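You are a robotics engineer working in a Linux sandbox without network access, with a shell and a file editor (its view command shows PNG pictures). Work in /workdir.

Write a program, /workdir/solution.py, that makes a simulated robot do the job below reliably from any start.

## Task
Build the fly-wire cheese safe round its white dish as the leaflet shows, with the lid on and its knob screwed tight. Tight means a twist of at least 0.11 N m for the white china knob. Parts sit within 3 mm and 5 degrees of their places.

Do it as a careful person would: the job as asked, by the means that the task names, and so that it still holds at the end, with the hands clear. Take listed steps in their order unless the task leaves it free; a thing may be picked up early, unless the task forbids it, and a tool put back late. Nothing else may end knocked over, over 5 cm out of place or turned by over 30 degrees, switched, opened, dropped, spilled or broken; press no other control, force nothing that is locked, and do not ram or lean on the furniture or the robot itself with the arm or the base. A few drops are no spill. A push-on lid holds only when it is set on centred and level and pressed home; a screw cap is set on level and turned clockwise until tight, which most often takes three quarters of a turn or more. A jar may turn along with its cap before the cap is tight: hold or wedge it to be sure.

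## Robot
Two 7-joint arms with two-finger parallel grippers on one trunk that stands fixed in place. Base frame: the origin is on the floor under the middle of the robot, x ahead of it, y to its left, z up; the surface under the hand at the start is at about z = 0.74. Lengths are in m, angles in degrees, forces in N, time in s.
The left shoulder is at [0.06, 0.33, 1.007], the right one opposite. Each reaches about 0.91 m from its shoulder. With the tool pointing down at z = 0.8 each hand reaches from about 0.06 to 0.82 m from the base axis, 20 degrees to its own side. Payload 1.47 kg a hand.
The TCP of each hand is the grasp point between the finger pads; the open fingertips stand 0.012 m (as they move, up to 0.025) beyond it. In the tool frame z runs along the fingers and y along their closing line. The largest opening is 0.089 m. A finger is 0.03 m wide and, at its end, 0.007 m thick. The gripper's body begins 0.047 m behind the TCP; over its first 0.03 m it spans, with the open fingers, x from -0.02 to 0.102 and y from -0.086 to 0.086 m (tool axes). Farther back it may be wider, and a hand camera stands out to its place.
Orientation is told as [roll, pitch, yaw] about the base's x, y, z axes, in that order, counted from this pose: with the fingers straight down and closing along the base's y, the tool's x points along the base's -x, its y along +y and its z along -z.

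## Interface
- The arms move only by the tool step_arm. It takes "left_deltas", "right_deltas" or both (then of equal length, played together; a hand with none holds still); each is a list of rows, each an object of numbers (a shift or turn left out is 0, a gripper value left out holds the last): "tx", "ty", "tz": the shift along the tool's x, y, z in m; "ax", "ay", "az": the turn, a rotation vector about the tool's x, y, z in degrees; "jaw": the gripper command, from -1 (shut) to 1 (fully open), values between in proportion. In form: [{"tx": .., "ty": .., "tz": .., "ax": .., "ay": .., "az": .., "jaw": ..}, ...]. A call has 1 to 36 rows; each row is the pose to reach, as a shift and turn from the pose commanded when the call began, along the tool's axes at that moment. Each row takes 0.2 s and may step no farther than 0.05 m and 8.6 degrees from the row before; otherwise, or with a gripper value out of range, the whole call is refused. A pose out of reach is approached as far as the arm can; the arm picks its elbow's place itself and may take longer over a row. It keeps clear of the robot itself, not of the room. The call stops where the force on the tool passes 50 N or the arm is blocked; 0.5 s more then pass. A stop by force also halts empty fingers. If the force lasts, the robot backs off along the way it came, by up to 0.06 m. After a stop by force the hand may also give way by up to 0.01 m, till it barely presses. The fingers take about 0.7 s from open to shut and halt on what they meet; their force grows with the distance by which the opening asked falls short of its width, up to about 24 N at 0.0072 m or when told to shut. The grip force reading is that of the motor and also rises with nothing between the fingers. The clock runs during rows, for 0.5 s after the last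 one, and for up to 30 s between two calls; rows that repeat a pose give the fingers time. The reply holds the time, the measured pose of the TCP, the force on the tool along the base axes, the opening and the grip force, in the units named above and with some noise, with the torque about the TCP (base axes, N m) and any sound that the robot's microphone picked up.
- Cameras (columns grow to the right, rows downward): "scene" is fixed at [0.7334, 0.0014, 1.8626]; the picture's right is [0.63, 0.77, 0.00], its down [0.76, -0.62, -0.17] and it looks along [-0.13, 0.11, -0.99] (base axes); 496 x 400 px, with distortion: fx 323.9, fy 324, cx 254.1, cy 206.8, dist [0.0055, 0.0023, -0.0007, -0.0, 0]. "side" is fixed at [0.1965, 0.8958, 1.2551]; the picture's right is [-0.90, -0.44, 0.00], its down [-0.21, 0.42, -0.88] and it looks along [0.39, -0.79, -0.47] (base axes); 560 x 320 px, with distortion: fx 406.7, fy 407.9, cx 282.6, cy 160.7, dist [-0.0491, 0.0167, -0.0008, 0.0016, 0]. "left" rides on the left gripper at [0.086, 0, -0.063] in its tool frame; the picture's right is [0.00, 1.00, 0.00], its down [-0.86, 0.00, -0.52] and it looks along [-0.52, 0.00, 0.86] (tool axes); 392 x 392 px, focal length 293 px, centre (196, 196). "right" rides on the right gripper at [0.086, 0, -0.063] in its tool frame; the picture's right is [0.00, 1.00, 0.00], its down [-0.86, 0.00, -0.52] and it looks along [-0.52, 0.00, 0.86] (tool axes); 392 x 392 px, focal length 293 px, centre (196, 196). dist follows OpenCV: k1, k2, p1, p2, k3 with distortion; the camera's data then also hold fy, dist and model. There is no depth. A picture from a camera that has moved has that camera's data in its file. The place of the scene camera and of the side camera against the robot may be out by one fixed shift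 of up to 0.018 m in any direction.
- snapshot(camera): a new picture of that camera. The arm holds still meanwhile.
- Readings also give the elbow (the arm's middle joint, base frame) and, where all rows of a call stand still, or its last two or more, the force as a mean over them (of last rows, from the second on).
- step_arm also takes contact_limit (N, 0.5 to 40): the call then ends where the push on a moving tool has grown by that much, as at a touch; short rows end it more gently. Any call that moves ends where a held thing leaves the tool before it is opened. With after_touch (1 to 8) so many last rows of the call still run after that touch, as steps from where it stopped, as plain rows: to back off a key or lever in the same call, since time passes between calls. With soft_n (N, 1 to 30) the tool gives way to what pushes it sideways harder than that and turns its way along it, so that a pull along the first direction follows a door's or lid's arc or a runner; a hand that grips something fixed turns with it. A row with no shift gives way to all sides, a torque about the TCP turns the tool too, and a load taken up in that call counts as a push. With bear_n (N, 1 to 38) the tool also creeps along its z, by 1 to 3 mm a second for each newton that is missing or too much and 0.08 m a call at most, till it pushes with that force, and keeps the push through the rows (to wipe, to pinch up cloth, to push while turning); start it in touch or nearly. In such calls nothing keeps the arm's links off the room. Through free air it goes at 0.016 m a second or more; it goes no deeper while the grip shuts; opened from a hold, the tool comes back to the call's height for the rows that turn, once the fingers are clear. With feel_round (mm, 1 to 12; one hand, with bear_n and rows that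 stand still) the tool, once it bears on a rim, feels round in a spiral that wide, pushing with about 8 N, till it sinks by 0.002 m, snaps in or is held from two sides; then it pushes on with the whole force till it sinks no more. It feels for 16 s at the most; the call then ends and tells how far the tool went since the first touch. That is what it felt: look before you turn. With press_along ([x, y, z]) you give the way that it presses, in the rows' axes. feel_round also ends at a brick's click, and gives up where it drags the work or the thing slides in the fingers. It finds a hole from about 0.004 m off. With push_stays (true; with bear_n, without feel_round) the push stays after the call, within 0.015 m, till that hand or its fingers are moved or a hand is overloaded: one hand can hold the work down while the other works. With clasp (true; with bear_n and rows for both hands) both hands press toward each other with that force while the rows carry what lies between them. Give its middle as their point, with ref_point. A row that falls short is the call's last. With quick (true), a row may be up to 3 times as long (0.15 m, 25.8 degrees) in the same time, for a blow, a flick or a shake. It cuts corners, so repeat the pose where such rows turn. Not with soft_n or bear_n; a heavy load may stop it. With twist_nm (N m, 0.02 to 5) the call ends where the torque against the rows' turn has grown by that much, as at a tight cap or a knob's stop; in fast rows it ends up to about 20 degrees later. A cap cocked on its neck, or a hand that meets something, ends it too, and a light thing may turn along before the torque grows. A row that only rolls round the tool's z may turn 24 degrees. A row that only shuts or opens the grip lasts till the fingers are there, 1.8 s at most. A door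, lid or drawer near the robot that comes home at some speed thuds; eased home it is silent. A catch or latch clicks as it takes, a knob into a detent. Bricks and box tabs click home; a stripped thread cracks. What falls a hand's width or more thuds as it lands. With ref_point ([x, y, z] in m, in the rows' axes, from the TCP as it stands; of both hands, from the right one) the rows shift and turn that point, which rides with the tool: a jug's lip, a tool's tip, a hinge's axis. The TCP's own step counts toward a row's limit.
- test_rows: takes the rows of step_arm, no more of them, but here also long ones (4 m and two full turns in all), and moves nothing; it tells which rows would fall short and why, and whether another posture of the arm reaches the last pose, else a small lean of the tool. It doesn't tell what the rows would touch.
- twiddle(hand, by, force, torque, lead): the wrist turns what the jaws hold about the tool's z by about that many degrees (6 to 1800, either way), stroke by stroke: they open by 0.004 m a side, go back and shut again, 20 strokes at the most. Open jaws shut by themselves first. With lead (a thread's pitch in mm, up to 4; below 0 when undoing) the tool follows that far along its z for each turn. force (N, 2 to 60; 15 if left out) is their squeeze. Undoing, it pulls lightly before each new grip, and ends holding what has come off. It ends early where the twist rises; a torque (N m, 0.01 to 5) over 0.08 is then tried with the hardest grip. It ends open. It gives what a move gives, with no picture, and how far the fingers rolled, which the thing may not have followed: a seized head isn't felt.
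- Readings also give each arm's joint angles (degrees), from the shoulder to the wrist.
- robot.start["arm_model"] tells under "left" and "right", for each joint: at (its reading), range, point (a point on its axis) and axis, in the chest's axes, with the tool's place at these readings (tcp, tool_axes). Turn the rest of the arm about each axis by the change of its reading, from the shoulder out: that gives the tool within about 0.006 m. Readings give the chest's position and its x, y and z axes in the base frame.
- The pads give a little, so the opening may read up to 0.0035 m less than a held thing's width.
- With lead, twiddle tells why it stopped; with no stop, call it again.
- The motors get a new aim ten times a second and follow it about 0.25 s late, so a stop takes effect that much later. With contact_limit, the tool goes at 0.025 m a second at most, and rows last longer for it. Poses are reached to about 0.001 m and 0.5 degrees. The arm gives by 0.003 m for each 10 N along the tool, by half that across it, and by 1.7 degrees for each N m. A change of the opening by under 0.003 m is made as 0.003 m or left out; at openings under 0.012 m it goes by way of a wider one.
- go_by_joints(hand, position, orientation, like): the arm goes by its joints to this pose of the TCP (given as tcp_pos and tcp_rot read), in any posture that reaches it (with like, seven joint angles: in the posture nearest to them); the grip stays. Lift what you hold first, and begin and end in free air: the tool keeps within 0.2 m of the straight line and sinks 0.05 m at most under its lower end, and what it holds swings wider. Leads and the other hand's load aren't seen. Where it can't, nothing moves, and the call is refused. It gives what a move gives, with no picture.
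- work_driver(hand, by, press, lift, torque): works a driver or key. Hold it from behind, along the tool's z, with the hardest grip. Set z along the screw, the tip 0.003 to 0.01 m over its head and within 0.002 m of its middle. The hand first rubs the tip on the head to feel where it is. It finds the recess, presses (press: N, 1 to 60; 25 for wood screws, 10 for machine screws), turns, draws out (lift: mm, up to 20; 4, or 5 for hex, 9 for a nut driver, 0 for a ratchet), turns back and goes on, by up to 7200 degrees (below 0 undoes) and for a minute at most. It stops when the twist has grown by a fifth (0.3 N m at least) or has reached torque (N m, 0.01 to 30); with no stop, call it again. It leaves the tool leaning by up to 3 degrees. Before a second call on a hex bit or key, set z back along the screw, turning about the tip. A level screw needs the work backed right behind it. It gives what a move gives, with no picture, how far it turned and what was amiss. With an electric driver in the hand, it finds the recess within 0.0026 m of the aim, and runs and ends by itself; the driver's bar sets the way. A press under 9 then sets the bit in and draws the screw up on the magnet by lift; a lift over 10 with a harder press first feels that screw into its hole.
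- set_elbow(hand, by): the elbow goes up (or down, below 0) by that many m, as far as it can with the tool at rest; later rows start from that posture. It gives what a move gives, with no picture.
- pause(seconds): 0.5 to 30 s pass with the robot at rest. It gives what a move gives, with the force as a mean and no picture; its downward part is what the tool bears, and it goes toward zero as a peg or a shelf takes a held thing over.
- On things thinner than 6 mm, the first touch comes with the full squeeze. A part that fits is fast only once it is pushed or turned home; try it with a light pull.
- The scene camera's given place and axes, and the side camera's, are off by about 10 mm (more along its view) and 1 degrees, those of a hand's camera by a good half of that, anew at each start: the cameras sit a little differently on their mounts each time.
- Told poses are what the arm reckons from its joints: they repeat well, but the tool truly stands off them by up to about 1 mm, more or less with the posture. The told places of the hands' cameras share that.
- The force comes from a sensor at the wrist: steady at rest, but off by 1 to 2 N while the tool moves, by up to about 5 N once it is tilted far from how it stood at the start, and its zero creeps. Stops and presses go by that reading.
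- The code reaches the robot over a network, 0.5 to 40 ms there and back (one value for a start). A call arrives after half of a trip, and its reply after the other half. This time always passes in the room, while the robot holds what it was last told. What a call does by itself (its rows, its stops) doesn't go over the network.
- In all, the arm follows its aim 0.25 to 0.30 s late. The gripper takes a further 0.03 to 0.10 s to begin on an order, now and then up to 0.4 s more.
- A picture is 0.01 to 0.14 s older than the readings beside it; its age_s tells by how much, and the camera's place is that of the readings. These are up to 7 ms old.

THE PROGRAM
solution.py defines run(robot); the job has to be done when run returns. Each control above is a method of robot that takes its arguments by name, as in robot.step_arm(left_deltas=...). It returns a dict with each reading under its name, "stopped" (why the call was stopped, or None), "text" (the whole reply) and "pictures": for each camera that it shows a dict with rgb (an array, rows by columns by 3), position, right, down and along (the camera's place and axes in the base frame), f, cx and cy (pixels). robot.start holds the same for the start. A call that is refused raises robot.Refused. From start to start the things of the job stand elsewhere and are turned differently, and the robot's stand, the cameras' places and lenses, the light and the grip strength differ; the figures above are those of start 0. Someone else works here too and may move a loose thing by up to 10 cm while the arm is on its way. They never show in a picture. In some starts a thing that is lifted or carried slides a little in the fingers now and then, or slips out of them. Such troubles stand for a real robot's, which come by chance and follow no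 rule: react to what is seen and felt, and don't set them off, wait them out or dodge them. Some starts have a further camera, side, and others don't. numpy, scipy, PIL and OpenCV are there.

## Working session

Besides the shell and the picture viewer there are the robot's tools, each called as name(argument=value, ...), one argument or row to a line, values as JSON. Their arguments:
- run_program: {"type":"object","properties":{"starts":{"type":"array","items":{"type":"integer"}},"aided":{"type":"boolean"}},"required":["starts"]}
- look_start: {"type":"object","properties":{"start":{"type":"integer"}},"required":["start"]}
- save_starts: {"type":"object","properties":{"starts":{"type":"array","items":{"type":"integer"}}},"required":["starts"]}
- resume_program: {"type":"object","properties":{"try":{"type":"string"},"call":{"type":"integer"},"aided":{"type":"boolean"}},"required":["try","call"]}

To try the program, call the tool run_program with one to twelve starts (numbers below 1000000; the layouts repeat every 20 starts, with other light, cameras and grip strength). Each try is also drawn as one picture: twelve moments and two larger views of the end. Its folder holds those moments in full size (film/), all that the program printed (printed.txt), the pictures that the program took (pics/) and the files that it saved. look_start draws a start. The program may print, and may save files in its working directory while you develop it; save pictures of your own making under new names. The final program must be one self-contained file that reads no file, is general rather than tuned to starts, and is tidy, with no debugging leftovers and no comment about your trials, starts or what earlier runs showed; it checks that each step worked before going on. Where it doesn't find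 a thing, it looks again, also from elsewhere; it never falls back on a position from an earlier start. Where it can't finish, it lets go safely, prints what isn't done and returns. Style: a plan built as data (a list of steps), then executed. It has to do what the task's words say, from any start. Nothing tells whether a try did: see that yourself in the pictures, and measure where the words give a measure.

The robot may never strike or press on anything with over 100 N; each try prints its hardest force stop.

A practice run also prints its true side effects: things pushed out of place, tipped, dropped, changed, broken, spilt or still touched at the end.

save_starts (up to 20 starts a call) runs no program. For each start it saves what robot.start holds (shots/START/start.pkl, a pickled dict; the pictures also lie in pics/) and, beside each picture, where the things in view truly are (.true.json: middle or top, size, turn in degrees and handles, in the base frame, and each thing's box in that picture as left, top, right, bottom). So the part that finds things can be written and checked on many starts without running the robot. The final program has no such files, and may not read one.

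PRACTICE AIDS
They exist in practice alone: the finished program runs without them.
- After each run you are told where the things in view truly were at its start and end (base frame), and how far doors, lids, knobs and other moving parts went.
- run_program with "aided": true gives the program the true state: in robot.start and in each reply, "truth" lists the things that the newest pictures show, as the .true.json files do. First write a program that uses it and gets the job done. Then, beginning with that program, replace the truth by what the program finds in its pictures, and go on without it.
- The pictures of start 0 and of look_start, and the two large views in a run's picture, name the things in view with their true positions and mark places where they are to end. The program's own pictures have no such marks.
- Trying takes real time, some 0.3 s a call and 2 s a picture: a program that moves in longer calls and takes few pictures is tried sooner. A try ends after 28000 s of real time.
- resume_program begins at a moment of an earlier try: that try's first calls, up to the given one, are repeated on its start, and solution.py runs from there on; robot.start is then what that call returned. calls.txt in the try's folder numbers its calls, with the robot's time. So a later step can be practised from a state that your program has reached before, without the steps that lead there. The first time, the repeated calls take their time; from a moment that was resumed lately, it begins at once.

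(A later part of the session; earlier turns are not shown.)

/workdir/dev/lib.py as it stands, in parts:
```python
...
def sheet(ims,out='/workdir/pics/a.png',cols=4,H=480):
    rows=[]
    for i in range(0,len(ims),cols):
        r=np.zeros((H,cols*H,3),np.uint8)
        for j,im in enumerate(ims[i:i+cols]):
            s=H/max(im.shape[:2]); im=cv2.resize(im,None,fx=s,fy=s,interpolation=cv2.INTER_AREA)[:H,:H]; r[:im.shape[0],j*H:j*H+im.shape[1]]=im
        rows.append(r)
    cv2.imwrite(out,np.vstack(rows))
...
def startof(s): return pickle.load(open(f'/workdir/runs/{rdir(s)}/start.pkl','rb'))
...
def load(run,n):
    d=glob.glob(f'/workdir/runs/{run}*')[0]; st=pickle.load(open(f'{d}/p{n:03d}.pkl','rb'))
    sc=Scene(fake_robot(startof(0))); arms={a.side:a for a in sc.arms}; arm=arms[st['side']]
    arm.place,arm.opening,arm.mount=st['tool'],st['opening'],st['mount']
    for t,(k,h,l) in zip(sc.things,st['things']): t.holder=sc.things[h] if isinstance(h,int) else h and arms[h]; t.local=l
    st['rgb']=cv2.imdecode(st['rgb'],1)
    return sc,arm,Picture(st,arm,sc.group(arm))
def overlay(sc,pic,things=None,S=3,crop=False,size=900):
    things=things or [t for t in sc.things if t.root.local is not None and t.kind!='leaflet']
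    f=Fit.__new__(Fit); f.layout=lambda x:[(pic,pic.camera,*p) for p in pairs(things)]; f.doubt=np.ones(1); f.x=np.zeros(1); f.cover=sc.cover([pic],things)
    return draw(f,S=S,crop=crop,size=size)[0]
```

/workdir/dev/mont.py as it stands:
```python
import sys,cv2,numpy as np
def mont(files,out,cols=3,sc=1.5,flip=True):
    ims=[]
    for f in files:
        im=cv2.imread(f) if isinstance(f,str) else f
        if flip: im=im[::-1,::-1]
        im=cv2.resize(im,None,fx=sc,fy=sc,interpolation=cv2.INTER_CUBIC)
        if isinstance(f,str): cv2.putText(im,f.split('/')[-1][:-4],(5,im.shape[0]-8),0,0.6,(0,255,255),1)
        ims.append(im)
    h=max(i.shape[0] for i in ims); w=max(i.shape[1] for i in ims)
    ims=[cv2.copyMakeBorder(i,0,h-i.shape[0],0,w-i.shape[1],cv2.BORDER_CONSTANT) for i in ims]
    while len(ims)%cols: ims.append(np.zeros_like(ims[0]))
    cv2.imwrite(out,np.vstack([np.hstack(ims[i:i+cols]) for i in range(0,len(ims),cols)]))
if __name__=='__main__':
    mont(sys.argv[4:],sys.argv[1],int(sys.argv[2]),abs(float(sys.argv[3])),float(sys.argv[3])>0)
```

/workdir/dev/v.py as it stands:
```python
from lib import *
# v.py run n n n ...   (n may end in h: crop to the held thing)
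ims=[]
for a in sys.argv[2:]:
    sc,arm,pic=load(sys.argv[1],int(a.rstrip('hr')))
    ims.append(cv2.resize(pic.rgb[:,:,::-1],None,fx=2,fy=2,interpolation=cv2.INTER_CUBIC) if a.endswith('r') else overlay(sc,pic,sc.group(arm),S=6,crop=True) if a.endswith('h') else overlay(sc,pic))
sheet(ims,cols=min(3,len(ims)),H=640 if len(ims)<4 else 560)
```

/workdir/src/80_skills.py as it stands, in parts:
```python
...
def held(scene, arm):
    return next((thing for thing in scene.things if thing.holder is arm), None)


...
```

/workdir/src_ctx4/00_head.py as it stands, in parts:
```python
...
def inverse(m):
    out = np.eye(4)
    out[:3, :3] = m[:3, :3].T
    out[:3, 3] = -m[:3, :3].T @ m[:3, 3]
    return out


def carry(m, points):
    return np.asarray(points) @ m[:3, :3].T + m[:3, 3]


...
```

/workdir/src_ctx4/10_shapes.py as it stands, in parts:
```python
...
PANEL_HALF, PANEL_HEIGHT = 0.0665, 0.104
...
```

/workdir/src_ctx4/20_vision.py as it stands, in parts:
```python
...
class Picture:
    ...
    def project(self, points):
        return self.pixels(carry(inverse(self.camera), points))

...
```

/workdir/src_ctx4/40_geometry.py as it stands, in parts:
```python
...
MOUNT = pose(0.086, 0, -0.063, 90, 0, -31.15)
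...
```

run_program(
  starts=[40,42,44,45,46,47,48,49,50,51,52,53],
)

```text
start 40: the program crashed; ended at 528 s after 372 calls; force stops 0; side effects: none; picture: runs/018_start40/film.png
truly, at the start (base frame, m): oak safe base middle [0.566, 0.011, 0.751], turned 146.0 degrees; grooved corner post middle [0.468, 0.384, 0.811], turned -73.0 degrees; fly-wire panel middle [0.651, 0.235, 0.798], turned -68.0 degrees; grooved corner post middle [0.484, 0.333, 0.811], turned 17.0 degrees; fly-wire panel middle [0.694, 0.252, 0.798], turned -68.0 degrees; grooved corner post middle [0.499, 0.281, 0.811], turned -73.0 degrees; fly-wire panel middle [0.737, 0.269, 0.798], turned -68.0 degrees; grooved corner post middle [0.515, 0.229, 0.811], turned -163.0 degrees; fly-wire panel middle [0.779, 0.286, 0.798], turned -68.0 degrees; white cheese dish middle [0.663, 0.478, 0.754], turned 108.0 degrees; square top frame middle [0.519, -0.289, 0.747], turned -92.0 degrees; green safe lid middle [0.82, -0.231, 0.759], turned -172.0 degrees; white china knob middle [0.723, -0.352, 0.754], turned -78.0 degrees; post rack middle [0.491, 0.307, 0.751], turned -73.0 degrees
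truly, at the end (base frame, m): oak safe base middle [0.566, 0.011, 0.751], turned 146.0 degrees; grooved corner post middle [0.666, 0.031, 0.811], turned 146.0 degrees; fly-wire panel middle [0.626, -0.029, 0.814], turned 56.0 degrees; grooved corner post middle [0.586, -0.089, 0.811], turned 56.0 degrees; fly-wire panel middle [0.607, 0.071, 0.814], turned 146.0 degrees; grooved corner post middle [0.547, 0.111, 0.811], turned -124.0 degrees; fly-wire panel middle [0.526, -0.048, 0.814], turned 146.0 degrees; grooved corner post middle [0.466, -0.008, 0.811], turned -34.0 degrees; fly-wire panel middle [0.507, 0.052, 0.814], turned -124.0 degrees; white cheese dish middle [0.566, 0.011, 0.77], turned 74.0 degrees; square top frame middle [0.566, 0.011, 0.874], turned 56.0 degrees; green safe lid middle [0.568, 0.011, 0.892], turned 146.0 degrees; white china knob middle [0.706, 0.026, 0.755], turned 91.0 degrees
set the knob on its stud: the knob does not lie as it should
Traceback (most recent call last):
  File "solution.py", line 1437, in run
    action(scene, *arguments)
    ~~~~~~^^^^^^^^^^^^^^^^^^^
  File "solution.py", line 1493, in w
    def w(*a): say('==', title); return action(*a)
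                                        ~~~~~~^^^^
  File "solution.py", line 1358, in fit_part
    thing = next((thing for thing in loose if isinstance(thing.holder, Arm)), loose[0])
                                                                              ~~~~~^^^
IndexError: list index out of range

start 42: the program ran to its end; ended at 434 s after 338 calls; force stops 0; side effects: cs panel0 is still touched; picture: runs/018_start42/film.png
truly, at the start (base frame, m): oak safe base middle [0.533, -0.03, 0.751], turned -89.0 degrees; grooved corner post middle [0.392, 0.151, 0.811], turned -103.0 degrees; fly-wire panel middle [0.523, 0.198, 0.798], turned -83.0 degrees; grooved corner post middle [0.38, 0.099, 0.811], turned -13.0 degrees; fly-wire panel middle [0.569, 0.204, 0.798], turned -83.0 degrees; grooved corner post middle [0.367, 0.046, 0.811], turned -103.0 degrees; fly-wire panel middle [0.614, 0.209, 0.798], turned -83.0 degrees; grooved corner post middle [0.355, -0.006, 0.811], turned 167.0 degrees; fly-wire panel middle [0.66, 0.214, 0.798], turned -83.0 degrees; white cheese dish middle [0.46, 0.401, 0.754], turned 97.0 degrees; square top frame middle [0.467, -0.23, 0.747], turned -88.0 degrees; green safe lid middle [0.672, -0.344, 0.759], turned 173.0 degrees; white china knob middle [0.426, -0.435, 0.754], turned -61.0 degrees; post rack middle [0.374, 0.072, 0.751], turned -103.0 degrees; panel rack middle [0.591, 0.206, 0.75], turned -83.0 degrees
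truly, at the end (base frame, m): oak safe base middle [0.533, -0.03, 0.751], turned -89.0 degrees; grooved corner post middle [0.607, -0.101, 0.811], turned 91.0 degrees; fly-wire panel middle [0.605, -0.031, 0.94], turned -89.0 degrees; grooved corner post middle [0.604, 0.043, 0.811], turned -180.0 degrees; fly-wire panel middle [0.569, 0.204, 0.798], turned -83.0 degrees; grooved corner post middle [0.463, -0.103, 0.811], turned 1.0 degrees; fly-wire panel middle [0.614, 0.209, 0.798], turned -83.0 degrees; grooved corner post middle [0.46, 0.041, 0.811], turned -89.0 degrees; fly-wire panel middle [0.66, 0.214, 0.798], turned -83.0 degrees; white cheese dish middle [0.534, -0.03, 0.77], turned -171.0 degrees; square top frame middle [0.467, -0.23, 0.747], turned -88.0 degrees; green safe lid middle [0.672, -0.344, 0.759], turned 173.0 degrees; white china knob middle [0.426, -0.435, 0.754], turned -61.0 degrees; living room light switch middle [0.45, -0.587, 1.15], slid to -0.0 (shut 0.0, open 0.003); cheese safe leaflet middle [0.857, 0.012, 0.873], turned -90.0 degrees; panel rack middle [0.591, 0.206, 0.75], turned -83.0 degrees
truly, parts that move: living room light switch slides from 0 (shut) to 3 (open) mm: -0 at the start, -0 to -0 on the way, -0 at the end
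slide panel 1 into the grooves: the panel does not go into its seat
slide panel 1 into the grooves: the panel does not go into its seat
slide panel 1 into the grooves: the panel does not go into its seat
Not done: slide panel 1 into the grooves; slide panel 2 into the grooves; slide panel 3 into the grooves; slide panel 4 into the grooves; set the top frame on the pegs; put the lid on; set the knob on its stud; screw the knob tight; take the hands clear

start 44: the program ran to its end; ended at 583 s after 408 calls; force stops 0; side effects: cs panel2 is still touched; picture: runs/018_start44/film.png
truly, at the start (base frame, m): oak safe base middle [0.402, -0.175, 0.751], turned -123.0 degrees; grooved corner post middle [0.355, 0.19, 0.811], turned -123.0 degrees; fly-wire panel middle [0.436, 0.045, 0.798], turned -88.0 degrees; grooved corner post middle [0.326, 0.144, 0.811], turned -33.0 degrees; fly-wire panel middle [0.482, 0.046, 0.798], turned -88.0 degrees; grooved corner post middle [0.297, 0.099, 0.811], turned -123.0 degrees; fly-wire panel middle [0.528, 0.048, 0.798], turned -88.0 degrees; grooved corner post middle [0.268, 0.053, 0.811], turned 147.0 degrees; fly-wire panel middle [0.574, 0.049, 0.798], turned -88.0 degrees; white cheese dish middle [0.61, 0.248, 0.754], turned -180.0 degrees; square top frame middle [0.343, -0.432, 0.747], turned -120.0 degrees; green safe lid middle [0.625, -0.457, 0.759], turned -91.0 degrees; white china knob middle [0.568, -0.229, 0.754], turned 96.0 degrees; post rack middle [0.312, 0.122, 0.751], turned -123.0 degrees; panel rack middle [0.505, 0.047, 0.75], turned -88.0 degrees; cheese safe leaflet middle [0.736, -0.122, 0.873], turned -96.0 degrees
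truly, at the end (base frame, m): oak safe base middle [0.402, -0.175, 0.751], turned -123.0 degrees; grooved corner post middle [0.502, -0.154, 0.811], turned 147.0 degrees; fly-wire panel middle [0.462, -0.215, 0.814], turned -123.0 degrees; grooved corner post middle [0.423, -0.275, 0.811], turned 57.0 degrees; fly-wire panel middle [0.363, -0.235, 0.814], turned 147.0 degrees; grooved corner post middle [0.302, -0.197, 0.811], turned -33.0 degrees; fly-wire panel middle [0.439, -0.113, 0.94], turned 147.0 degrees; grooved corner post middle [0.38, -0.076, 0.811], turned -123.0 degrees; fly-wire panel middle [0.574, 0.049, 0.798], turned -88.0 degrees; white cheese dish middle [0.402, -0.176, 0.77], turned 147.0 degrees; square top frame middle [0.343, -0.432, 0.747], turned -120.0 degrees; green safe lid middle [0.625, -0.457, 0.759], turned -91.0 degrees; white china knob middle [0.568, -0.229, 0.754], turned 96.0 degrees; living room light switch middle [0.35, -0.687, 1.15], slid to -0.0 (shut 0.0, open 0.003); panel rack middle [0.505, 0.047, 0.75], turned -88.0 degrees; cheese safe leaflet middle [0.736, -0.122, 0.873], turned -96.0 degrees
truly, parts that move: living room light switch slides from 0 (shut) to 3 (open) mm: -0 at the start, -0 to -0 on the way, -0 at the end
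slide panel 3 into the grooves: the panel does not go into its seat
slide panel 3 into the grooves: the panel does not go into its seat
slide panel 3 into the grooves: the panel does not go into its seat
Not done: slide panel 3 into the grooves; slide panel 4 into the grooves; set the top frame on the pegs; put the lid on; set the knob on its stud; screw the knob tight; take the hands clear

start 45: the program ran to its end; ended at 717 s after 464 calls; force stops 0; side effects: none; picture: runs/018_start45/film.png
truly, at the start (base frame, m): oak safe base middle [0.509, -0.039, 0.751], turned 85.0 degrees; grooved corner post middle [0.487, 0.285, 0.811], turned -69.0 degrees; fly-wire panel middle [0.661, 0.207, 0.798], turned -102.0 degrees; grooved corner post middle [0.506, 0.235, 0.811], turned 21.0 degrees; fly-wire panel middle [0.706, 0.198, 0.798], turned -102.0 degrees; grooved corner post middle [0.526, 0.184, 0.811], turned -69.0 degrees; fly-wire panel middle [0.751, 0.188, 0.798], turned -102.0 degrees; grooved corner post middle [0.545, 0.134, 0.811], turned -159.0 degrees; fly-wire panel middle [0.796, 0.179, 0.798], turned -102.0 degrees; white cheese dish middle [0.725, 0.373, 0.754], turned -88.0 degrees; square top frame middle [0.58, -0.345, 0.747], turned -108.0 degrees; green safe lid middle [0.727, -0.104, 0.759], turned 4.0 degrees; white china knob middle [0.778, -0.313, 0.754], turned -104.0 degrees; post rack middle [0.516, 0.209, 0.751], turned -69.0 degrees
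truly, at the end (base frame, m): oak safe base middle [0.509, -0.039, 0.751], turned 85.0 degrees; grooved corner post middle [0.575, -0.116, 0.811], turned 85.0 degrees; fly-wire panel middle [0.581, -0.045, 0.814], turned -95.0 degrees; grooved corner post middle [0.587, 0.027, 0.811], turned 175.0 degrees; fly-wire panel middle [0.503, -0.111, 0.814], turned -5.0 degrees; grooved corner post middle [0.432, -0.104, 0.811], turned -5.0 degrees; fly-wire panel middle [0.516, 0.033, 0.814], turned -5.0 degrees; grooved corner post middle [0.444, 0.039, 0.811], turned -95.0 degrees; fly-wire panel middle [0.438, -0.032, 0.814], turned 85.0 degrees; white cheese dish middle [0.51, -0.039, 0.77], turned 176.0 degrees; square top frame middle [0.509, -0.039, 0.874], turned 85.0 degrees; green safe lid middle [0.509, -0.039, 0.892], turned 174.0 degrees; white china knob middle [0.509, -0.039, 0.916], turned 76.0 degrees; living room light switch middle [0.55, -0.587, 1.15], slid to -0.0 (shut 0.0, open 0.003)
truly, parts that move: living room light switch slides from 0 (shut) to 3 (open) mm: -0 at the start, -0 to -0 on the way, -0 at the end
put the lid on: the lid is not where it was
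The cheese safe is built and its knob is tight.

start 46: the program ran to its end; ended at 762 s after 553 calls; force stops 0; side effects: none; picture: runs/018_start46/film.png
truly, at the start (base frame, m): oak safe base middle [0.572, -0.038, 0.751], turned -89.0 degrees; grooved corner post middle [0.46, 0.259, 0.811], turned -90.0 degrees; fly-wire panel middle [0.592, 0.152, 0.798], turned -59.0 degrees; grooved corner post middle [0.46, 0.205, 0.811], turned 0.0 degrees; fly-wire panel middle [0.632, 0.176, 0.798], turned -59.0 degrees; grooved corner post middle [0.46, 0.151, 0.811], turned -90.0 degrees; fly-wire panel middle [0.671, 0.2, 0.798], turned -59.0 degrees; grooved corner post middle [0.46, 0.097, 0.811], turned 180.0 degrees; fly-wire panel middle [0.71, 0.225, 0.798], turned -59.0 degrees; white cheese dish middle [0.478, 0.383, 0.754], turned -115.0 degrees; square top frame middle [0.502, -0.478, 0.747], turned -174.0 degrees; green safe lid middle [0.487, -0.268, 0.759], turned -62.0 degrees; white china knob middle [0.694, -0.434, 0.754], turned 119.0 degrees; post rack middle [0.46, 0.178, 0.751], turned -90.0 degrees; panel rack middle [0.651, 0.188, 0.75], turned -59.0 degrees
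truly, at the end (base frame, m): oak safe base middle [0.572, -0.037, 0.751], turned -89.0 degrees; grooved corner post middle [0.645, -0.108, 0.811], turned 91.0 degrees; fly-wire panel middle [0.644, -0.036, 0.814], turned -90.0 degrees; grooved corner post middle [0.643, 0.036, 0.811], turned -180.0 degrees; fly-wire panel middle [0.573, -0.109, 0.814], turned -180.0 degrees; grooved corner post middle [0.501, -0.11, 0.811], turned 1.0 degrees; fly-wire panel middle [0.571, 0.035, 0.814], turned 1.0 degrees; grooved corner post middle [0.499, 0.034, 0.811], turned -89.0 degrees; fly-wire panel middle [0.5, -0.038, 0.814], turned -89.0 degrees; white cheese dish middle [0.572, -0.038, 0.77], turned 156.0 degrees; square top frame middle [0.572, -0.037, 0.874], turned -180.0 degrees; green safe lid middle [0.572, -0.037, 0.892], turned -90.0 degrees; white china knob middle [0.572, -0.037, 0.916], turned 121.0 degrees; living room light switch middle [0.5, -0.587, 1.15], slid to -0.0 (shut 0.0, open 0.003)
truly, parts that move: living room light switch slides from 0 (shut) to 3 (open) mm: -0 at the start, -0 to -0 on the way, -0 at the end
set the knob on its stud: the knob does not go into its seat
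set the knob on its stud: the knob does not go into its seat
The cheese safe is built and its knob is tight.

start 47: the program ran to its end; ended at 520 s after 391 calls; force stops 0; side effects: cs panel1 is still touched; picture: runs/018_start47/film.png
truly, at the start (base frame, m): oak safe base middle [0.682, -0.052, 0.751], turned -92.0 degrees; grooved corner post middle [0.503, 0.18, 0.811], turned -96.0 degrees; fly-wire panel middle [0.583, 0.174, 0.798], turned -96.0 degrees; grooved corner post middle [0.497, 0.126, 0.811], turned -6.0 degrees; fly-wire panel middle [0.629, 0.169, 0.798], turned -96.0 degrees; grooved corner post middle [0.492, 0.072, 0.811], turned -96.0 degrees; fly-wire panel middle [0.675, 0.164, 0.798], turned -96.0 degrees; grooved corner post middle [0.486, 0.019, 0.811], turned 174.0 degrees; fly-wire panel middle [0.721, 0.159, 0.798], turned -96.0 degrees; white cheese dish middle [0.768, 0.368, 0.754], turned -4.0 degrees; square top frame middle [0.533, -0.421, 0.747], turned 72.0 degrees; green safe lid middle [0.778, -0.285, 0.759], turned -115.0 degrees; white china knob middle [0.693, -0.466, 0.754], turned -178.0 degrees; post rack middle [0.494, 0.099, 0.751], turned -96.0 degrees; panel rack middle [0.652, 0.167, 0.75], turned -96.0 degrees; living room light switch middle [0.55, -0.587, 1.15], slid to -0.0 (shut 0.0, open 0.003)
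truly, at the end (base frame, m): oak safe base middle [0.626, -0.033, 0.751], turned -90.0 degrees; grooved corner post middle [0.697, -0.106, 0.811], turned 90.0 degrees; fly-wire panel middle [0.698, -0.034, 0.814], turned -90.0 degrees; grooved corner post middle [0.698, 0.038, 0.811], turned 180.0 degrees; fly-wire panel middle [0.654, -0.104, 0.959], turned 180.0 degrees; grooved corner post middle [0.553, -0.105, 0.811], turned 0.0 degrees; fly-wire panel middle [0.675, 0.164, 0.798], turned -96.0 degrees; grooved corner post middle [0.554, 0.039, 0.811], turned -90.0 degrees; fly-wire panel middle [0.72, 0.159, 0.798], turned -96.0 degrees; white cheese dish middle [0.626, -0.033, 0.77], turned -5.0 degrees; square top frame middle [0.533, -0.421, 0.747], turned 72.0 degrees; green safe lid middle [0.778, -0.285, 0.759], turned -115.0 degrees; white china knob middle [0.693, -0.466, 0.754], turned -178.0 degrees; living room light switch middle [0.55, -0.587, 1.15], slid to -0.0 (shut 0.0, open 0.003); post rack middle [0.494, 0.099, 0.751], turned -96.0 degrees; panel rack middle [0.652, 0.167, 0.75], turned -96.0 degrees
truly, parts that move: living room light switch slides from 0 (shut) to 3 (open) mm: -0 at the start, -0 to -0 on the way, -0 at the end
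slide panel 2 into the grooves: the panel does not go into its seat
slide panel 2 into the grooves: the panel is not seen as it should lie in the fingers
slide panel 2 into the grooves: the panel is not seen as it should lie in the fingers
Not done: slide panel 2 into the grooves; slide panel 3 into the grooves; slide panel 4 into the grooves; set the top frame on the pegs; put the lid on; set the knob on its stud; screw the knob tight; take the hands clear

start 48: the program ran to its end; ended at 326 s after 207 calls; force stops 0; side effects: none; picture: runs/018_start48/film.png
truly, at the start (base frame, m): oak safe base middle [0.496, -0.124, 0.751], turned 12.0 degrees; grooved corner post middle [0.517, 0.172, 0.811], turned -118.0 degrees; fly-wire panel middle [0.644, 0.097, 0.798], turned -57.0 degrees; grooved corner post middle [0.491, 0.125, 0.811], turned -28.0 degrees; fly-wire panel middle [0.683, 0.122, 0.798], turned -57.0 degrees; grooved corner post middle [0.466, 0.077, 0.811], turned -118.0 degrees; fly-wire panel middle [0.722, 0.147, 0.798], turned -57.0 degrees; grooved corner post middle [0.441, 0.029, 0.811], turned 152.0 degrees; fly-wire panel middle [0.76, 0.171, 0.798], turned -57.0 degrees; white cheese dish middle [0.595, 0.329, 0.754], turned 173.0 degrees; square top frame middle [0.568, -0.421, 0.747], turned -95.0 degrees; green safe lid middle [0.712, -0.222, 0.759], turned -14.0 degrees; white china knob middle [0.851, -0.31, 0.754], turned -85.0 degrees; post rack middle [0.479, 0.101, 0.751], turned -118.0 degrees; panel rack middle [0.702, 0.134, 0.75], turned -57.0 degrees
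truly, at the end (base frame, m): oak safe base middle [0.515, -0.122, 0.751], turned -3.0 degrees; grooved corner post middle [0.517, 0.172, 0.811], turned -118.0 degrees; fly-wire panel middle [0.644, 0.097, 0.798], turned -57.0 degrees; grooved corner post middle [0.491, 0.125, 0.811], turned -28.0 degrees; fly-wire panel middle [0.683, 0.122, 0.798], turned -57.0 degrees; grooved corner post middle [0.466, 0.077, 0.811], turned -118.0 degrees; fly-wire panel middle [0.722, 0.147, 0.798], turned -57.0 degrees; grooved corner post middle [0.441, 0.029, 0.811], turned 152.0 degrees; fly-wire panel middle [0.76, 0.171, 0.798], turned -57.0 degrees; white cheese dish middle [0.515, -0.123, 0.77], turned 110.0 degrees; square top frame middle [0.568, -0.421, 0.747], turned -95.0 degrees; green safe lid middle [0.712, -0.222, 0.759], turned -14.0 degrees; white china knob middle [0.851, -0.31, 0.754], turned -85.0 degrees; post rack middle [0.479, 0.101, 0.751], turned -118.0 degrees; panel rack middle [0.702, 0.134, 0.75], turned -57.0 degrees
find the parts: the right camera's pictures do not fit
stand post 1 in the base: the post_rack is not where it was
stand post 1 in the base: the post_rack is not where it was
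stand post 1 in the base: the post_rack is not where it was
Not done: stand post 1 in the base; stand post 2 in the base; stand post 3 in the base; stand post 4 in the base; see that the panels are still within reach; slide panel 1 into the grooves; slide panel 2 into the grooves; slide panel 3 into the grooves; slide panel 4 into the grooves; set the top frame on the pegs; put the lid on; set the knob on its stud; screw the knob tight; take the hands clear

start 49: the program ran to its end; ended at 478 s after 350 calls; force stops 0; side effects: cs panel0 is still touched; picture: runs/018_start49/film.png
truly, at the start (base frame, m): oak safe base middle [0.673, -0.086, 0.751], turned -84.0 degrees; grooved corner post middle [0.472, 0.229, 0.811], turned -89.0 degrees; fly-wire panel middle [0.61, 0.147, 0.798], turned -96.0 degrees; grooved corner post middle [0.473, 0.175, 0.811], turned 1.0 degrees; fly-wire panel middle [0.655, 0.142, 0.798], turned -96.0 degrees; grooved corner post middle [0.474, 0.121, 0.811], turned -89.0 degrees; fly-wire panel middle [0.701, 0.137, 0.798], turned -96.0 degrees; grooved corner post middle [0.474, 0.067, 0.811], turned -179.0 degrees; fly-wire panel middle [0.747, 0.132, 0.798], turned -96.0 degrees; white cheese dish middle [0.73, 0.331, 0.754], turned -12.0 degrees; square top frame middle [0.54, -0.296, 0.747], turned -94.0 degrees; green safe lid middle [0.737, -0.313, 0.759], turned -95.0 degrees; white china knob middle [0.712, -0.44, 0.754], turned 32.0 degrees; post rack middle [0.473, 0.148, 0.751], turned -89.0 degrees
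truly, at the end (base frame, m): oak safe base middle [0.552, -0.068, 0.751], turned -84.0 degrees; grooved corner post middle [0.632, -0.132, 0.811], turned 96.0 degrees; fly-wire panel middle [0.563, -0.138, 0.939], turned -174.0 degrees; grooved corner post middle [0.489, -0.147, 0.811], turned 6.0 degrees; fly-wire panel middle [0.626, 0.154, 0.798], turned -96.0 degrees; grooved corner post middle [0.616, 0.012, 0.811], turned -173.0 degrees; fly-wire panel middle [0.672, 0.149, 0.798], turned -96.0 degrees; grooved corner post middle [0.473, -0.004, 0.811], turned -83.0 degrees; fly-wire panel middle [0.718, 0.144, 0.798], turned -96.0 degrees; white cheese dish middle [0.553, -0.067, 0.77], turned -33.0 degrees; square top frame middle [0.54, -0.296, 0.747], turned -94.0 degrees; green safe lid middle [0.737, -0.313, 0.759], turned -95.0 degrees; white china knob middle [0.712, -0.44, 0.754], turned 32.0 degrees; post rack middle [0.473, 0.148, 0.751], turned -89.0 degrees; panel rack middle [0.648, 0.152, 0.75], turned -96.0 degrees; cheese safe leaflet middle [0.942, -0.148, 0.873], turned -93.0 degrees
slide panel 1 into the grooves: the panel does not go into its seat
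slide panel 1 into the grooves: the panel does not go into its seat
slide panel 1 into the grooves: the panel does not go into its seat
Not done: slide panel 1 into the grooves; slide panel 2 into the grooves; slide panel 3 into the grooves; slide panel 4 into the grooves; set the top frame on the pegs; put the lid on; set the knob on its stud; screw the knob tight; take the hands clear

start 50: the program ran to its end; ended at 388 s after 281 calls; force stops 0; side effects: cs panel0 is still touched; picture: runs/018_start50/film.png
truly, at the start (base frame, m): oak safe base middle [0.552, -0.063, 0.751], turned 100.0 degrees; grooved corner post middle [0.527, 0.282, 0.811], turned -89.0 degrees; fly-wire panel middle [0.63, 0.166, 0.798], turned -89.0 degrees; grooved corner post middle [0.528, 0.228, 0.811], turned 1.0 degrees; fly-wire panel middle [0.676, 0.167, 0.798], turned -89.0 degrees; grooved corner post middle [0.529, 0.174, 0.811], turned -89.0 degrees; fly-wire panel middle [0.722, 0.168, 0.798], turned -89.0 degrees; grooved corner post middle [0.53, 0.12, 0.811], turned -179.0 degrees; fly-wire panel middle [0.768, 0.169, 0.798], turned -89.0 degrees; white cheese dish middle [0.661, 0.331, 0.754], turned -28.0 degrees; square top frame middle [0.484, -0.331, 0.747], turned 94.0 degrees; green safe lid middle [0.671, -0.267, 0.759], turned -89.0 degrees; white china knob middle [0.809, -0.346, 0.754], turned -139.0 degrees; post rack middle [0.529, 0.201, 0.751], turned -89.0 degrees; panel rack middle [0.699, 0.167, 0.75], turned -89.0 degrees
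truly, at the end (base frame, m): oak safe base middle [0.552, -0.063, 0.751], turned 100.0 degrees; grooved corner post middle [0.636, -0.122, 0.811], turned 100.0 degrees; fly-wire panel middle [0.418, 0.537, 1.17], turned -150.0 degrees; grooved corner post middle [0.493, -0.147, 0.811], turned 11.0 degrees; fly-wire panel middle [0.651, 0.179, 0.798], turned -89.0 degrees; grooved corner post middle [0.61, 0.02, 0.811], turned -170.0 degrees; fly-wire panel middle [0.697, 0.18, 0.798], turned -89.0 degrees; grooved corner post middle [0.468, -0.005, 0.811], turned -79.0 degrees; fly-wire panel middle [0.743, 0.18, 0.798], turned -89.0 degrees; white cheese dish middle [0.552, -0.062, 0.77], turned -19.0 degrees; square top frame middle [0.484, -0.331, 0.747], turned 94.0 degrees; green safe lid middle [0.671, -0.267, 0.759], turned -89.0 degrees; white china knob middle [0.809, -0.346, 0.754], turned -139.0 degrees; living room light switch middle [0.55, -0.587, 1.15], slid to -0.0 (shut 0.0, open 0.003)
truly, parts that move: living room light switch slides from 0 (shut) to 3 (open) mm: -0 at the start, -0 to -0 on the way, -0 at the end
slide panel 1 into the grooves: the panel does not go into its seat
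slide panel 1 into the grooves: the panel's seat is out of reach
slide panel 1 into the grooves: the panel's seat is out of reach
Not done: slide panel 1 into the grooves; slide panel 2 into the grooves; slide panel 3 into the grooves; slide panel 4 into the grooves; set the top frame on the pegs; put the lid on; set the knob on its stud; screw the knob tight; take the hands clear

start 51: the program ran to its end; ended at 585 s after 391 calls; force stops 0; side effects: cs panel2 is still touched; picture: runs/018_start51/film.png
truly, at the start (base frame, m): oak safe base middle [0.63, -0.006, 0.751], turned -90.0 degrees; grooved corner post middle [0.532, 0.346, 0.811], turned -87.0 degrees; fly-wire panel middle [0.682, 0.222, 0.798], turned -107.0 degrees; grooved corner post middle [0.535, 0.292, 0.811], turned 3.0 degrees; fly-wire panel middle [0.726, 0.209, 0.798], turned -107.0 degrees; grooved corner post middle [0.538, 0.238, 0.811], turned -87.0 degrees; fly-wire panel middle [0.77, 0.196, 0.798], turned -107.0 degrees; grooved corner post middle [0.541, 0.184, 0.811], turned -177.0 degrees; fly-wire panel middle [0.815, 0.183, 0.798], turned -107.0 degrees; white cheese dish middle [0.756, 0.438, 0.754], turned 40.0 degrees; square top frame middle [0.539, -0.223, 0.747], turned -88.0 degrees; green safe lid middle [0.772, -0.236, 0.759], turned 15.0 degrees; white china knob middle [0.5, -0.078, 0.754], turned 117.0 degrees; post rack middle [0.537, 0.265, 0.751], turned -87.0 degrees
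truly, at the end (base frame, m): oak safe base middle [0.63, -0.006, 0.751], turned -90.0 degrees; grooved corner post middle [0.703, -0.077, 0.811], turned 90.0 degrees; fly-wire panel middle [0.702, -0.005, 0.814], turned 91.0 degrees; grooved corner post middle [0.702, 0.067, 0.811], turned 179.0 degrees; fly-wire panel middle [0.631, -0.077, 0.814], turned -179.0 degrees; grooved corner post middle [0.559, -0.078, 0.811], turned 0.0 degrees; fly-wire panel middle [0.6, 0.066, 0.966], turned 1.0 degrees; grooved corner post middle [0.558, 0.066, 0.811], turned -90.0 degrees; fly-wire panel middle [0.771, 0.18, 0.798], turned -127.0 degrees; white cheese dish middle [0.631, -0.006, 0.77], turned -21.0 degrees; square top frame middle [0.539, -0.223, 0.747], turned -88.0 degrees; green safe lid middle [0.772, -0.236, 0.759], turned 15.0 degrees; white china knob middle [0.5, -0.078, 0.754], turned 117.0 degrees; living room light switch middle [0.6, -0.537, 1.15], slid to -0.0 (shut 0.0, open 0.003); panel rack middle [0.716, 0.221, 0.75], turned -128.0 degrees; post rack middle [0.537, 0.265, 0.751], turned -87.0 degrees
truly, parts that move: living room light switch slides from 0 (shut) to 3 (open) mm: -0 at the start, -0 to -0 on the way, -0 at the end
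slide panel 3 into the grooves: the panel does not go into its seat
slide panel 3 into the grooves: the panel is not seen as it should lie in the fingers
slide panel 3 into the grooves: the panel is not seen as it should lie in the fingers
Not done: slide panel 3 into the grooves; slide panel 4 into the grooves; set the top frame on the pegs; put the lid on; set the knob on its stud; screw the knob tight; take the hands clear

start 52: the program ran to its end; ended at 113 s after 66 calls; force stops 0; side effects: none; picture: runs/018_start52/film.png
truly, at the start (base frame, m): oak safe base middle [0.685, -0.132, 0.751], turned 85.0 degrees; grooved corner post middle [0.44, 0.211, 0.811], turned -70.0 degrees; fly-wire panel middle [0.627, 0.115, 0.798], turned -71.0 degrees; grooved corner post middle [0.458, 0.161, 0.811], turned 20.0 degrees; fly-wire panel middle [0.671, 0.129, 0.798], turned -71.0 degrees; grooved corner post middle [0.477, 0.11, 0.811], turned -70.0 degrees; fly-wire panel middle [0.714, 0.144, 0.798], turned -71.0 degrees; grooved corner post middle [0.495, 0.059, 0.811], turned -160.0 degrees; fly-wire panel middle [0.758, 0.159, 0.798], turned -71.0 degrees; white cheese dish middle [0.675, 0.324, 0.754], turned 175.0 degrees; square top frame middle [0.476, -0.182, 0.747], turned 177.0 degrees; green safe lid middle [0.743, -0.439, 0.759], turned 165.0 degrees; white china knob middle [0.608, -0.406, 0.754], turned 61.0 degrees; post rack middle [0.467, 0.135, 0.751], turned -70.0 degrees; panel rack middle [0.692, 0.137, 0.75], turned -71.0 degrees
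truly, at the end (base frame, m): oak safe base middle [0.685, -0.132, 0.751], turned 85.0 degrees; grooved corner post middle [0.44, 0.211, 0.811], turned -70.0 degrees; fly-wire panel middle [0.627, 0.115, 0.798], turned -71.0 degrees; grooved corner post middle [0.458, 0.161, 0.811], turned 20.0 degrees; fly-wire panel middle [0.671, 0.129, 0.798], turned -71.0 degrees; grooved corner post middle [0.477, 0.11, 0.811], turned -70.0 degrees; fly-wire panel middle [0.714, 0.144, 0.798], turned -71.0 degrees; grooved corner post middle [0.495, 0.059, 0.811], turned -160.0 degrees; fly-wire panel middle [0.758, 0.159, 0.798], turned -71.0 degrees; white cheese dish middle [0.675, 0.324, 0.754], turned 175.0 degrees; square top frame middle [0.476, -0.182, 0.747], turned 177.0 degrees; green safe lid middle [0.743, -0.439, 0.759], turned 165.0 degrees; white china knob middle [0.608, -0.406, 0.754], turned 61.0 degrees; living room light switch middle [0.55, -0.637, 1.15], slid to -0.0 (shut 0.0, open 0.003)
truly, parts that move: living room light switch slides from 0 (shut) to 3 (open) mm: -0 at the start, -0 to -0 on the way, -0 at the end
set the base within reach: no free spot was found for the frame
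set the base within reach: no free spot was found for the frame
set the base within reach: no free spot was found for the frame
Not done: set the base within reach; put the dish into the recess; stand post 1 in the base; stand post 2 in the base; stand post 3 in the base; stand post 4 in the base; see that the panels are still within reach; slide panel 1 into the grooves; slide panel 2 into the grooves; slide panel 3 into the grooves; slide panel 4 into the grooves; set the top frame on the pegs; put the lid on; set the knob on its stud; screw the knob tight; take the hands clear

start 53: the program ran to its end; ended at 743 s after 491 calls; force stops 0; side effects: none; picture: runs/018_start53/film.png
truly, at the start (base frame, m): oak safe base middle [0.686, -0.046, 0.751], turned -92.0 degrees; grooved corner post middle [0.525, 0.228, 0.811], turned -101.0 degrees; fly-wire panel middle [0.709, 0.173, 0.798], turned -70.0 degrees; grooved corner post middle [0.515, 0.175, 0.811], turned -11.0 degrees; fly-wire panel middle [0.752, 0.189, 0.798], turned -70.0 degrees; grooved corner post middle [0.504, 0.122, 0.811], turned -101.0 degrees; fly-wire panel middle [0.796, 0.205, 0.798], turned -70.0 degrees; grooved corner post middle [0.493, 0.069, 0.811], turned 169.0 degrees; fly-wire panel middle [0.839, 0.221, 0.798], turned -70.0 degrees; white cheese dish middle [0.62, 0.388, 0.754], turned 1.0 degrees; square top frame middle [0.535, -0.315, 0.747], turned 6.0 degrees; green safe lid middle [0.748, -0.27, 0.759], turned -7.0 degrees; white china knob middle [0.74, -0.487, 0.754], turned -64.0 degrees; post rack middle [0.509, 0.148, 0.751], turned -101.0 degrees
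truly, at the end (base frame, m): oak safe base middle [0.589, -0.045, 0.751], turned -77.0 degrees; grooved corner post middle [0.675, -0.099, 0.811], turned 103.0 degrees; fly-wire panel middle [0.604, -0.115, 0.814], turned 13.0 degrees; grooved corner post middle [0.534, -0.131, 0.811], turned 13.0 degrees; fly-wire panel middle [0.659, -0.029, 0.814], turned -77.0 degrees; grooved corner post middle [0.643, 0.041, 0.811], turned -167.0 degrees; fly-wire panel middle [0.518, -0.061, 0.814], turned -77.0 degrees; grooved corner post middle [0.502, 0.009, 0.811], turned -77.0 degrees; fly-wire panel middle [0.573, 0.025, 0.814], turned 13.0 degrees; white cheese dish middle [0.588, -0.046, 0.77], turned -76.0 degrees; square top frame middle [0.589, -0.045, 0.874], turned 102.0 degrees; green safe lid middle [0.589, -0.045, 0.892], turned 102.0 degrees; white china knob middle [0.589, -0.045, 0.916], turned 38.0 degrees
put the lid on: the lid is not where it was
The cheese safe is built and its knob is tight.
```

```bash
cd /workdir; for s in 42 44 47 49 50 51; do echo "--- $s"; grep -E 'take panel|lower above' runs/018_start$s/log.txt | awk '/take panel/{p=1} p' | head -9 | sed 's/  */ /g' | cut -c1-110; done; echo; awk '/slide panel 1/{p=1} p' runs/018_start42/log.txt | grep -v stop | uniq | head -24 | cut -c1-120
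```

```text
--- 42
238 take panel left tilt 0 w=5.5 at [522.7 198.7] q=[ 16. 11. 0. 124. 0. 46. 112.]
254 lower above 105.5 err [ -0.3 0.3 105.5 0.1 0.2 0. ] F [ 0.1 -0.3 0.5]
263 lower above 105.9 err [ 0.8 -0.4 105.9 -0.3 -0.5 0.1] F [0. 0. 0.4]
271 lower above 107.4 err [ 0.2 0.3 107.4 0.4 0.2 0.1] F [ 0. -0.3 0.3]
279 lower above 107.9 err [ 0.1 -0.6 107.9 -0.1 -0.2 0.1] F [ 0.1 -0.1 0.7]
327 lower above 107.2 err [ 0.4 0.1 107.2 -0.2 -0.1 -0. ] F [0.2 0.1 1.3]
343 lower above 3.1 err [-1.3 1. 3.1 0.4 0.3 0.2] F [0. 0.2 0.4]
355 lower above 107.1 err [ 0.5 0.2 107.1 -0. -0.3 -0.4] F [0. 0. 0.7]
363 lower above 108.6 err [ -0.6 -1.2 108.6 -0.2 0.3 0.2] F [ 0.2 -0.4 1.1]
--- 44
249 take panel right tilt 0 w=5.6 at [436.5 44.8] q=[ 43. 19. 2. 112. -1. 49. -46.]
269 lower above 1.6 err [-0.7 0.5 1.6 0.2 0.2 0.1] F [0.2 0.1 0.7]
287 take panel left tilt 0 w=5.6 at [482.4 46.5] q=[ 33. 16. 1. 117. -0. 47. 126.]
307 lower above 4.5 err [-0.5 1.2 4.5 0.1 0. 0.1] F [-0.6 -0.3 0.2]
326 lower above 3.7 err [ 0.9 -0.2 3.7 0.1 -0.2 -0.2] F [-0.8 -0.6 0.1]
344 lower above 2.7 err [-0.8 -0.7 2.7 -0.3 0.3 0.1] F [-0.7 -0.6 0. ]
358 take panel left tilt 0 w=5.6 at [528.1 48. ] q=[ 31. 22. -0. 108. 0. 50. 123.]
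378 lower above 3.3 err [-0.7 0.2 3.3 0.2 0.2 -0.3] F [-0.1 -0.3 0.6]
390 lower above 107.0 err [ 0.4 -0.5 107. -0.4 -0.2 0.3] F [-0.4 -0.1 0.3]
--- 47
267 take panel right tilt 15 w=6.1 at [582.9 173.7] q=[ 41. 51. 1. 65. 12. 54. 131.]
280 lower above 105.2 err [ 0.4 0.2 105.2 -0. -0.1 0.2] F [-0.1 -0.7 1.1]
289 lower above 105.2 err [ 0.2 -0.3 105.2 -0. -0.2 -0.4] F [ 0.1 -0.3 1.1]
304 lower above 1.6 err [-1.9 -0.7 1.6 -0.4 0.6 0.2] F [ 0.7 -1.2 0.1]
320 take panel left tilt 15 w=6.1 at [629. 168.6] q=[ 21. 33. 1. 91. -17. 61. -66.]
335 lower above 105.5 err [ 0.8 -0.4 105.5 -0.1 0. -0. ] F [-0.4 -0.1 1.1]
345 lower above 105.7 err [ -0.4 0.2 105.7 -0.1 -0.2 0. ] F [-0.4 -0.2 0.9]
354 lower above 106.3 err [ 0.2 0.5 106.3 0.2 0.2 0.1] F [-0.2 -0.3 0.8]
364 lower above 105.3 err [ 0.2 0.1 105.3 -0. -0.4 -0.1] F [-0.4 -0.3 0.8]
--- 49
55 take panel left tilt 0 w=5.4 at [609.6 146.5] q=[ 17. 28. 2. 99. -1. 53. -77.]
115 lower above -0.1 err [ 0.4 -0. -0.1 -0.4 -0.1 0.2] F [0.6 1.6 0.5]
148 lower above 13.3 err [ 0.9 0.6 13.3 0.1 -0.3 0.2] F [-0.5 -0.4 -0.5]
192 lower above 13.8 err [ 0.2 0.1 13.8 -0.1 0.2 -0.2] F [ 0.3 0.3 -0.5]
228 lower above 14.3 err [ 0.2 0. 14.3 0.1 0.1 -0.2] F [0.2 0.2 0. ]
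278 lower above -0.1 err [ 0.4 0.1 -0.1 0.2 -0.1 0.1] F [ 0.4 0.4 -0.1]
294 take panel left tilt 15 w=6.1 at [580. 158.6] q=[ 22. 25. 2. 103. -18. 58. -62.]
308 lower above 106.2 err [ 0.6 -0.3 106.2 -0.1 -0. -0.1] F [-0.2 0.3 1.7]
317 lower above 106.5 err [ -0.8 -0.6 106.5 0.1 0.1 0.3] F [-0.3 0.4 1. ]
--- 50
55 take panel left tilt 0 w=5.5 at [630.4 166.5] q=[ 16. 30. 0. 95. -0. 55. 107.]
88 lower above 0.8 err [-0.1 -0. 0.8 -0.3 0.1 0.1] F [ 0.2 -0.3 -0.2]
128 lower above 1.1 err [ 0.1 0.3 1.1 -0.1 -0.2 0. ] F [-0.6 0.1 0.3]
168 lower above 16.5 err [ 0. -0. 16.5 -0.1 -0.1 -0.1] F [0. 0.1 0.6]
209 lower above 0.8 err [ 0. 0.1 0.8 -0.1 -0.1 0.1] F [-0.3 -0.1 0.5]
243 lower above 0.9 err [ 0.4 0.5 0.9 -0.1 0. 0. ] F [-0.4 0. 0.5]
259 take panel left tilt 15 w=6.1 at [605. 179.4] q=[ 10. 24. 0. 107. 20. 48. 88.]
286 lower above 103.3 err [ -1.4 1.1 103.3 -0. 0.7 -0.2] F [ 0. -0.1 0.3]
297 lower above 105.8 err [ 0.9 -0.5 105.8 0.3 -0.1 0.4] F [-0.1 -0.3 1.8]
--- 51
54 take panel left tilt 0 w=5.5 at [682.5 221.2] q=[ 8. 38. 3. 82. -2. 60. -95.]
89 lower above 0.0 err [ 0.5 0.3 0. -0. -0.3 0.1] F [ 0.5 -0.1 -0.2]
128 lower above 0.3 err [-0.6 -0.2 0.3 -0. 0.2 -0.1] F [-1.4 0.6 4.7]
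170 lower above -0.3 err [-0.2 0.2 -0.3 -0. 0.2 -0.1] F [-0.1 -0.3 4.5]
202 lower above 16.0 err [ 0.8 0. 16. 0.1 -0.3 -0.2] F [-0.1 -0.2 0.1]
242 lower above 14.0 err [ 0.5 -0.2 14. -0.2 -0. 0.1] F [-0.1 -0.5 -0.3]
278 take panel left tilt 30 w=6.0 at [662.3 264.3] q=[ 16. 27. -2. 106. -41. 42. -84.]
304 lower above 103.6 err [ 0.9 0.6 103.6 0.1 -0.4 -0.2] F [-0.1 -0.1 0.8]
314 lower above 105.6 err [ 0.4 -0. 105.6 -0.1 -0.1 0.1] F [0.3 0. 1.2]

228 == slide panel 1 into the grooves
233    p31 panel_rack 0.79/313 [-0.4  0.  -0.1] 1.0 0.8 0.7 0.7 1.0
238   take panel left tilt 0 w=5.5 at [522.7 198.7] q=[ 16.  11.   0. 124.   0.  46. 112.]
248    p32 base 0.97/526 [ 0.2 -0.6 -0. ] 1.0 0.9 1.0 1.0 1.0 1.0
248    p32 panel@hand 0.70/70 [ 1.   0.2 -0.5  0.2  0.3 -0.1]
248    p32 panel@hand 0.77/77 [ 0.1  0.1 -1.   0.2  1.4 -0.1]
250    p33 base 0.96/452 [-0.  -0.1  0.1] 1.0 0.9 1.0 1.0 0.9 0.9
250    p33 panel@hand 0.82/76 [ 0.2  0.  -0.6 -0.   0.1 -0.1]
250    p33 panel@hand 0.82/76 [ 0.2  0.  -0.7 -0.   0.1 -0.1]
254   lower above 105.5 err [ -0.3   0.3 105.5   0.1   0.2   0. ] F [ 0.1 -0.3  0.5]
257    p34 base 0.98/483 [-0.2  0.  -0. ] 1.0 1.0 1.0 1.0 1.0 1.0
257    p34 panel@hand 0.85/75 [ 0.1  0.  -0.4 -0.  -0.1 -0. ]
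257    p34 panel@hand 0.85/75 [ 0.1  0.  -0.5 -0.  -0.1 -0. ]
260    p35 base 0.96/448 [0.  0.2 0. ] 1.0 1.0 1.0 1.0 1.0 0.9
260    p35 panel@hand 0.81/74 [ 0.1  0.  -0.4 -0.  -0.1  0.1]
260    p35 panel@hand 0.80/75 [ 0.1  0.  -0.4 -0.  -0.1  0.1]
263   lower above 105.9 err [  0.8  -0.4 105.9  -0.3  -0.5   0.1] F [0.  0.  0.4]
267    p36 base 0.95/481 [-0.1 -0.1 -0. ] 0.9 1.0 1.0 1.0 0.9 0.9
267    p36 panel@hand 0.84/77 [ 0.1  0.  -0.4 -0.  -0.1 -0. ]
269    p37 base 0.97/455 [0.1 0.1 0. ] 1.0 1.0 1.0 1.0 1.0 0.9
269    p37 panel@hand 0.83/76 [ 0.   0.  -0.4 -0.  -0.1  0. ]
269    p37 panel@hand 0.82/76 [ 0.   0.  -0.4 -0.  -0.1  0. ]
271   lower above 107.4 err [  0.2   0.3 107.4   0.4   0.2   0.1] F [ 0.  -0.3  0.3]
274    p38 base 0.98/495 [ 0.3 -0.2  0. ] 1.0 1.0 1.0 1.0 1.0 1.0
```

```bash
cd /workdir/dev && python3 v.py 018_start42 33 33r && python3 -c "
from lib import *
print([t for t in startof(0)['truth'] if 'fly' in t['name']][0])"
```

```text
{'name': 'fly-wire panel', 'centre': [0.651, 0.235, 0.798], 'size': [0.133, 0.006, 0.104], 'yaw': -68.0, 'tilt': 0, 'foot_top_z': [0.746, 0.85]}
```

View /workdir/pics/a.png

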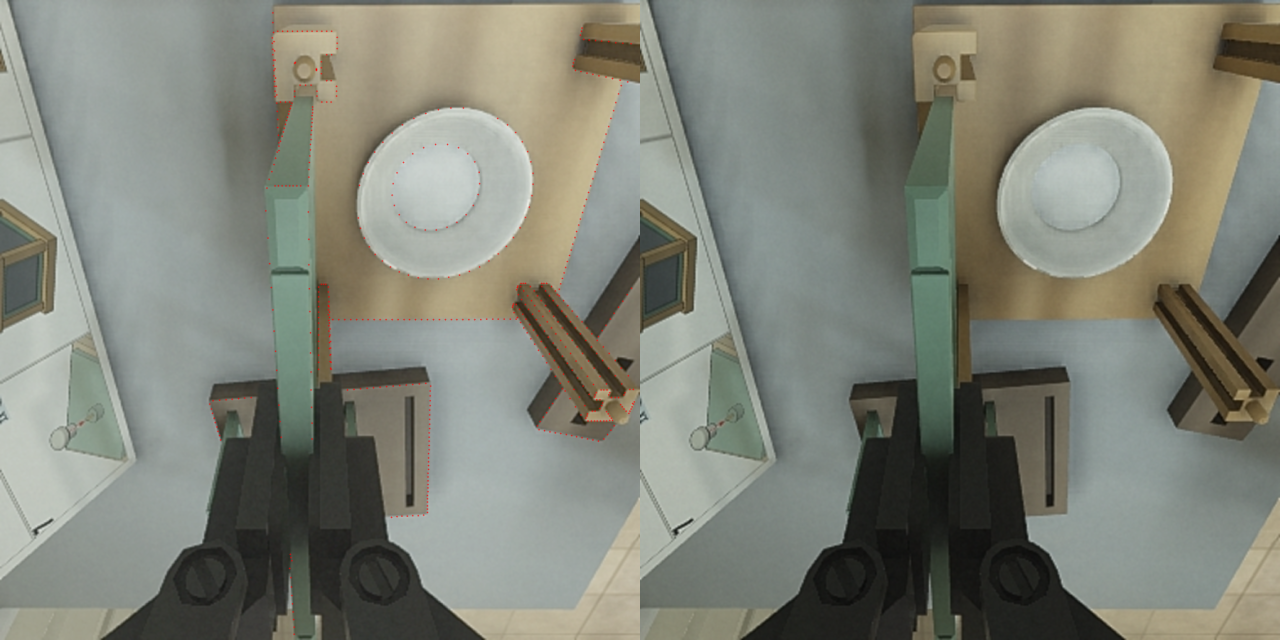

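```bash
cd /workdir/dev && cat > z.py <<'EOF'
from lib import *
# zoom on the held panel's near bottom corner and near top corner: run:n ...
ims=[]
for a in sys.argv[1:]:
    run,n=a.split(':'); sc,arm,pic=load(run,int(n)); t=held(sc,arm)
    sg=np.sign(t.local[0,0]); S=8
    ov=overlay(sc,pic,S=S,size=1e5)
    for z,h in ((0,22),(PANEL_HEIGHT,36)):
        c=pic.project(carry(t.place,[sg*(PANEL_HALF-.007*(z>0)),0,z])); x,y=((c+.5)*S).astype(int); h*=S
        ims.append(np.pad(ov,((400,400),(400,400),(0,0)))[y+400-h:y+400+h,x+400-h:x+400+h])
    print(a,'local',(t.local[:3,3]*1e3).round(1),'mount',((inverse(MOUNT)@arm.mount)[:3,3]*1e3).round(1))
sheet(ims[0::2]+ims[1::2],cols=len(ims)//2,H=330)
EOF
for s in 42 47 49 50; do grep -B3 -m1 'lower above 10[0-9]\.' ../runs/018_start$s/log.txt | grep -v stop | head -1;  awk '/take panel/{p=1} /lower above 10[0-9]\./{print l; exit} /panel@hand/{l=$2}' ../runs/018_start$s/log.txt; done 2>&1 | cut -c1-80
```

```text
250    p33 panel@hand 0.82/76 [ 0.2  0.  -0.7 -0.   0.1 -0.1]
p33
276    p35 panel@hand 0.74/94 [-0.1 -0.  -0.6 -0.   0.2  0. ]
p35
304    p35 panel@hand 0.67/87 [ 0.9 -0.3 -3.5  0.  -1.  -0.3]
p35
282    p33 panel@hand 0.96/105 [ 0.2 -0.   0.3 -0.  -1.  -0.2]
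p33
```

```bash
cd /workdir/dev && python3 z.py 018_start42:33 018_start47:35 018_start49:35 018_start50:33 017_start23:33
```

```text
018_start42:33 local [  2.4   0.3 105. ] mount [4.6 1.3 0.1]
018_start47:35 local [ 27.2  -0.2 101.4] mount [-4.3  2.7 -4.9]
018_start49:35 local [ 25.9  -0.3 101.3] mount [-4.   0.8  7.6]
018_start50:33 local [ 16.5   0.1 109.4] mount [-2.2  0.   7.8]
017_start23:33 local [ -0.7  -0.1 103.8] mount [ 0.3  6.7 -7.6]
```

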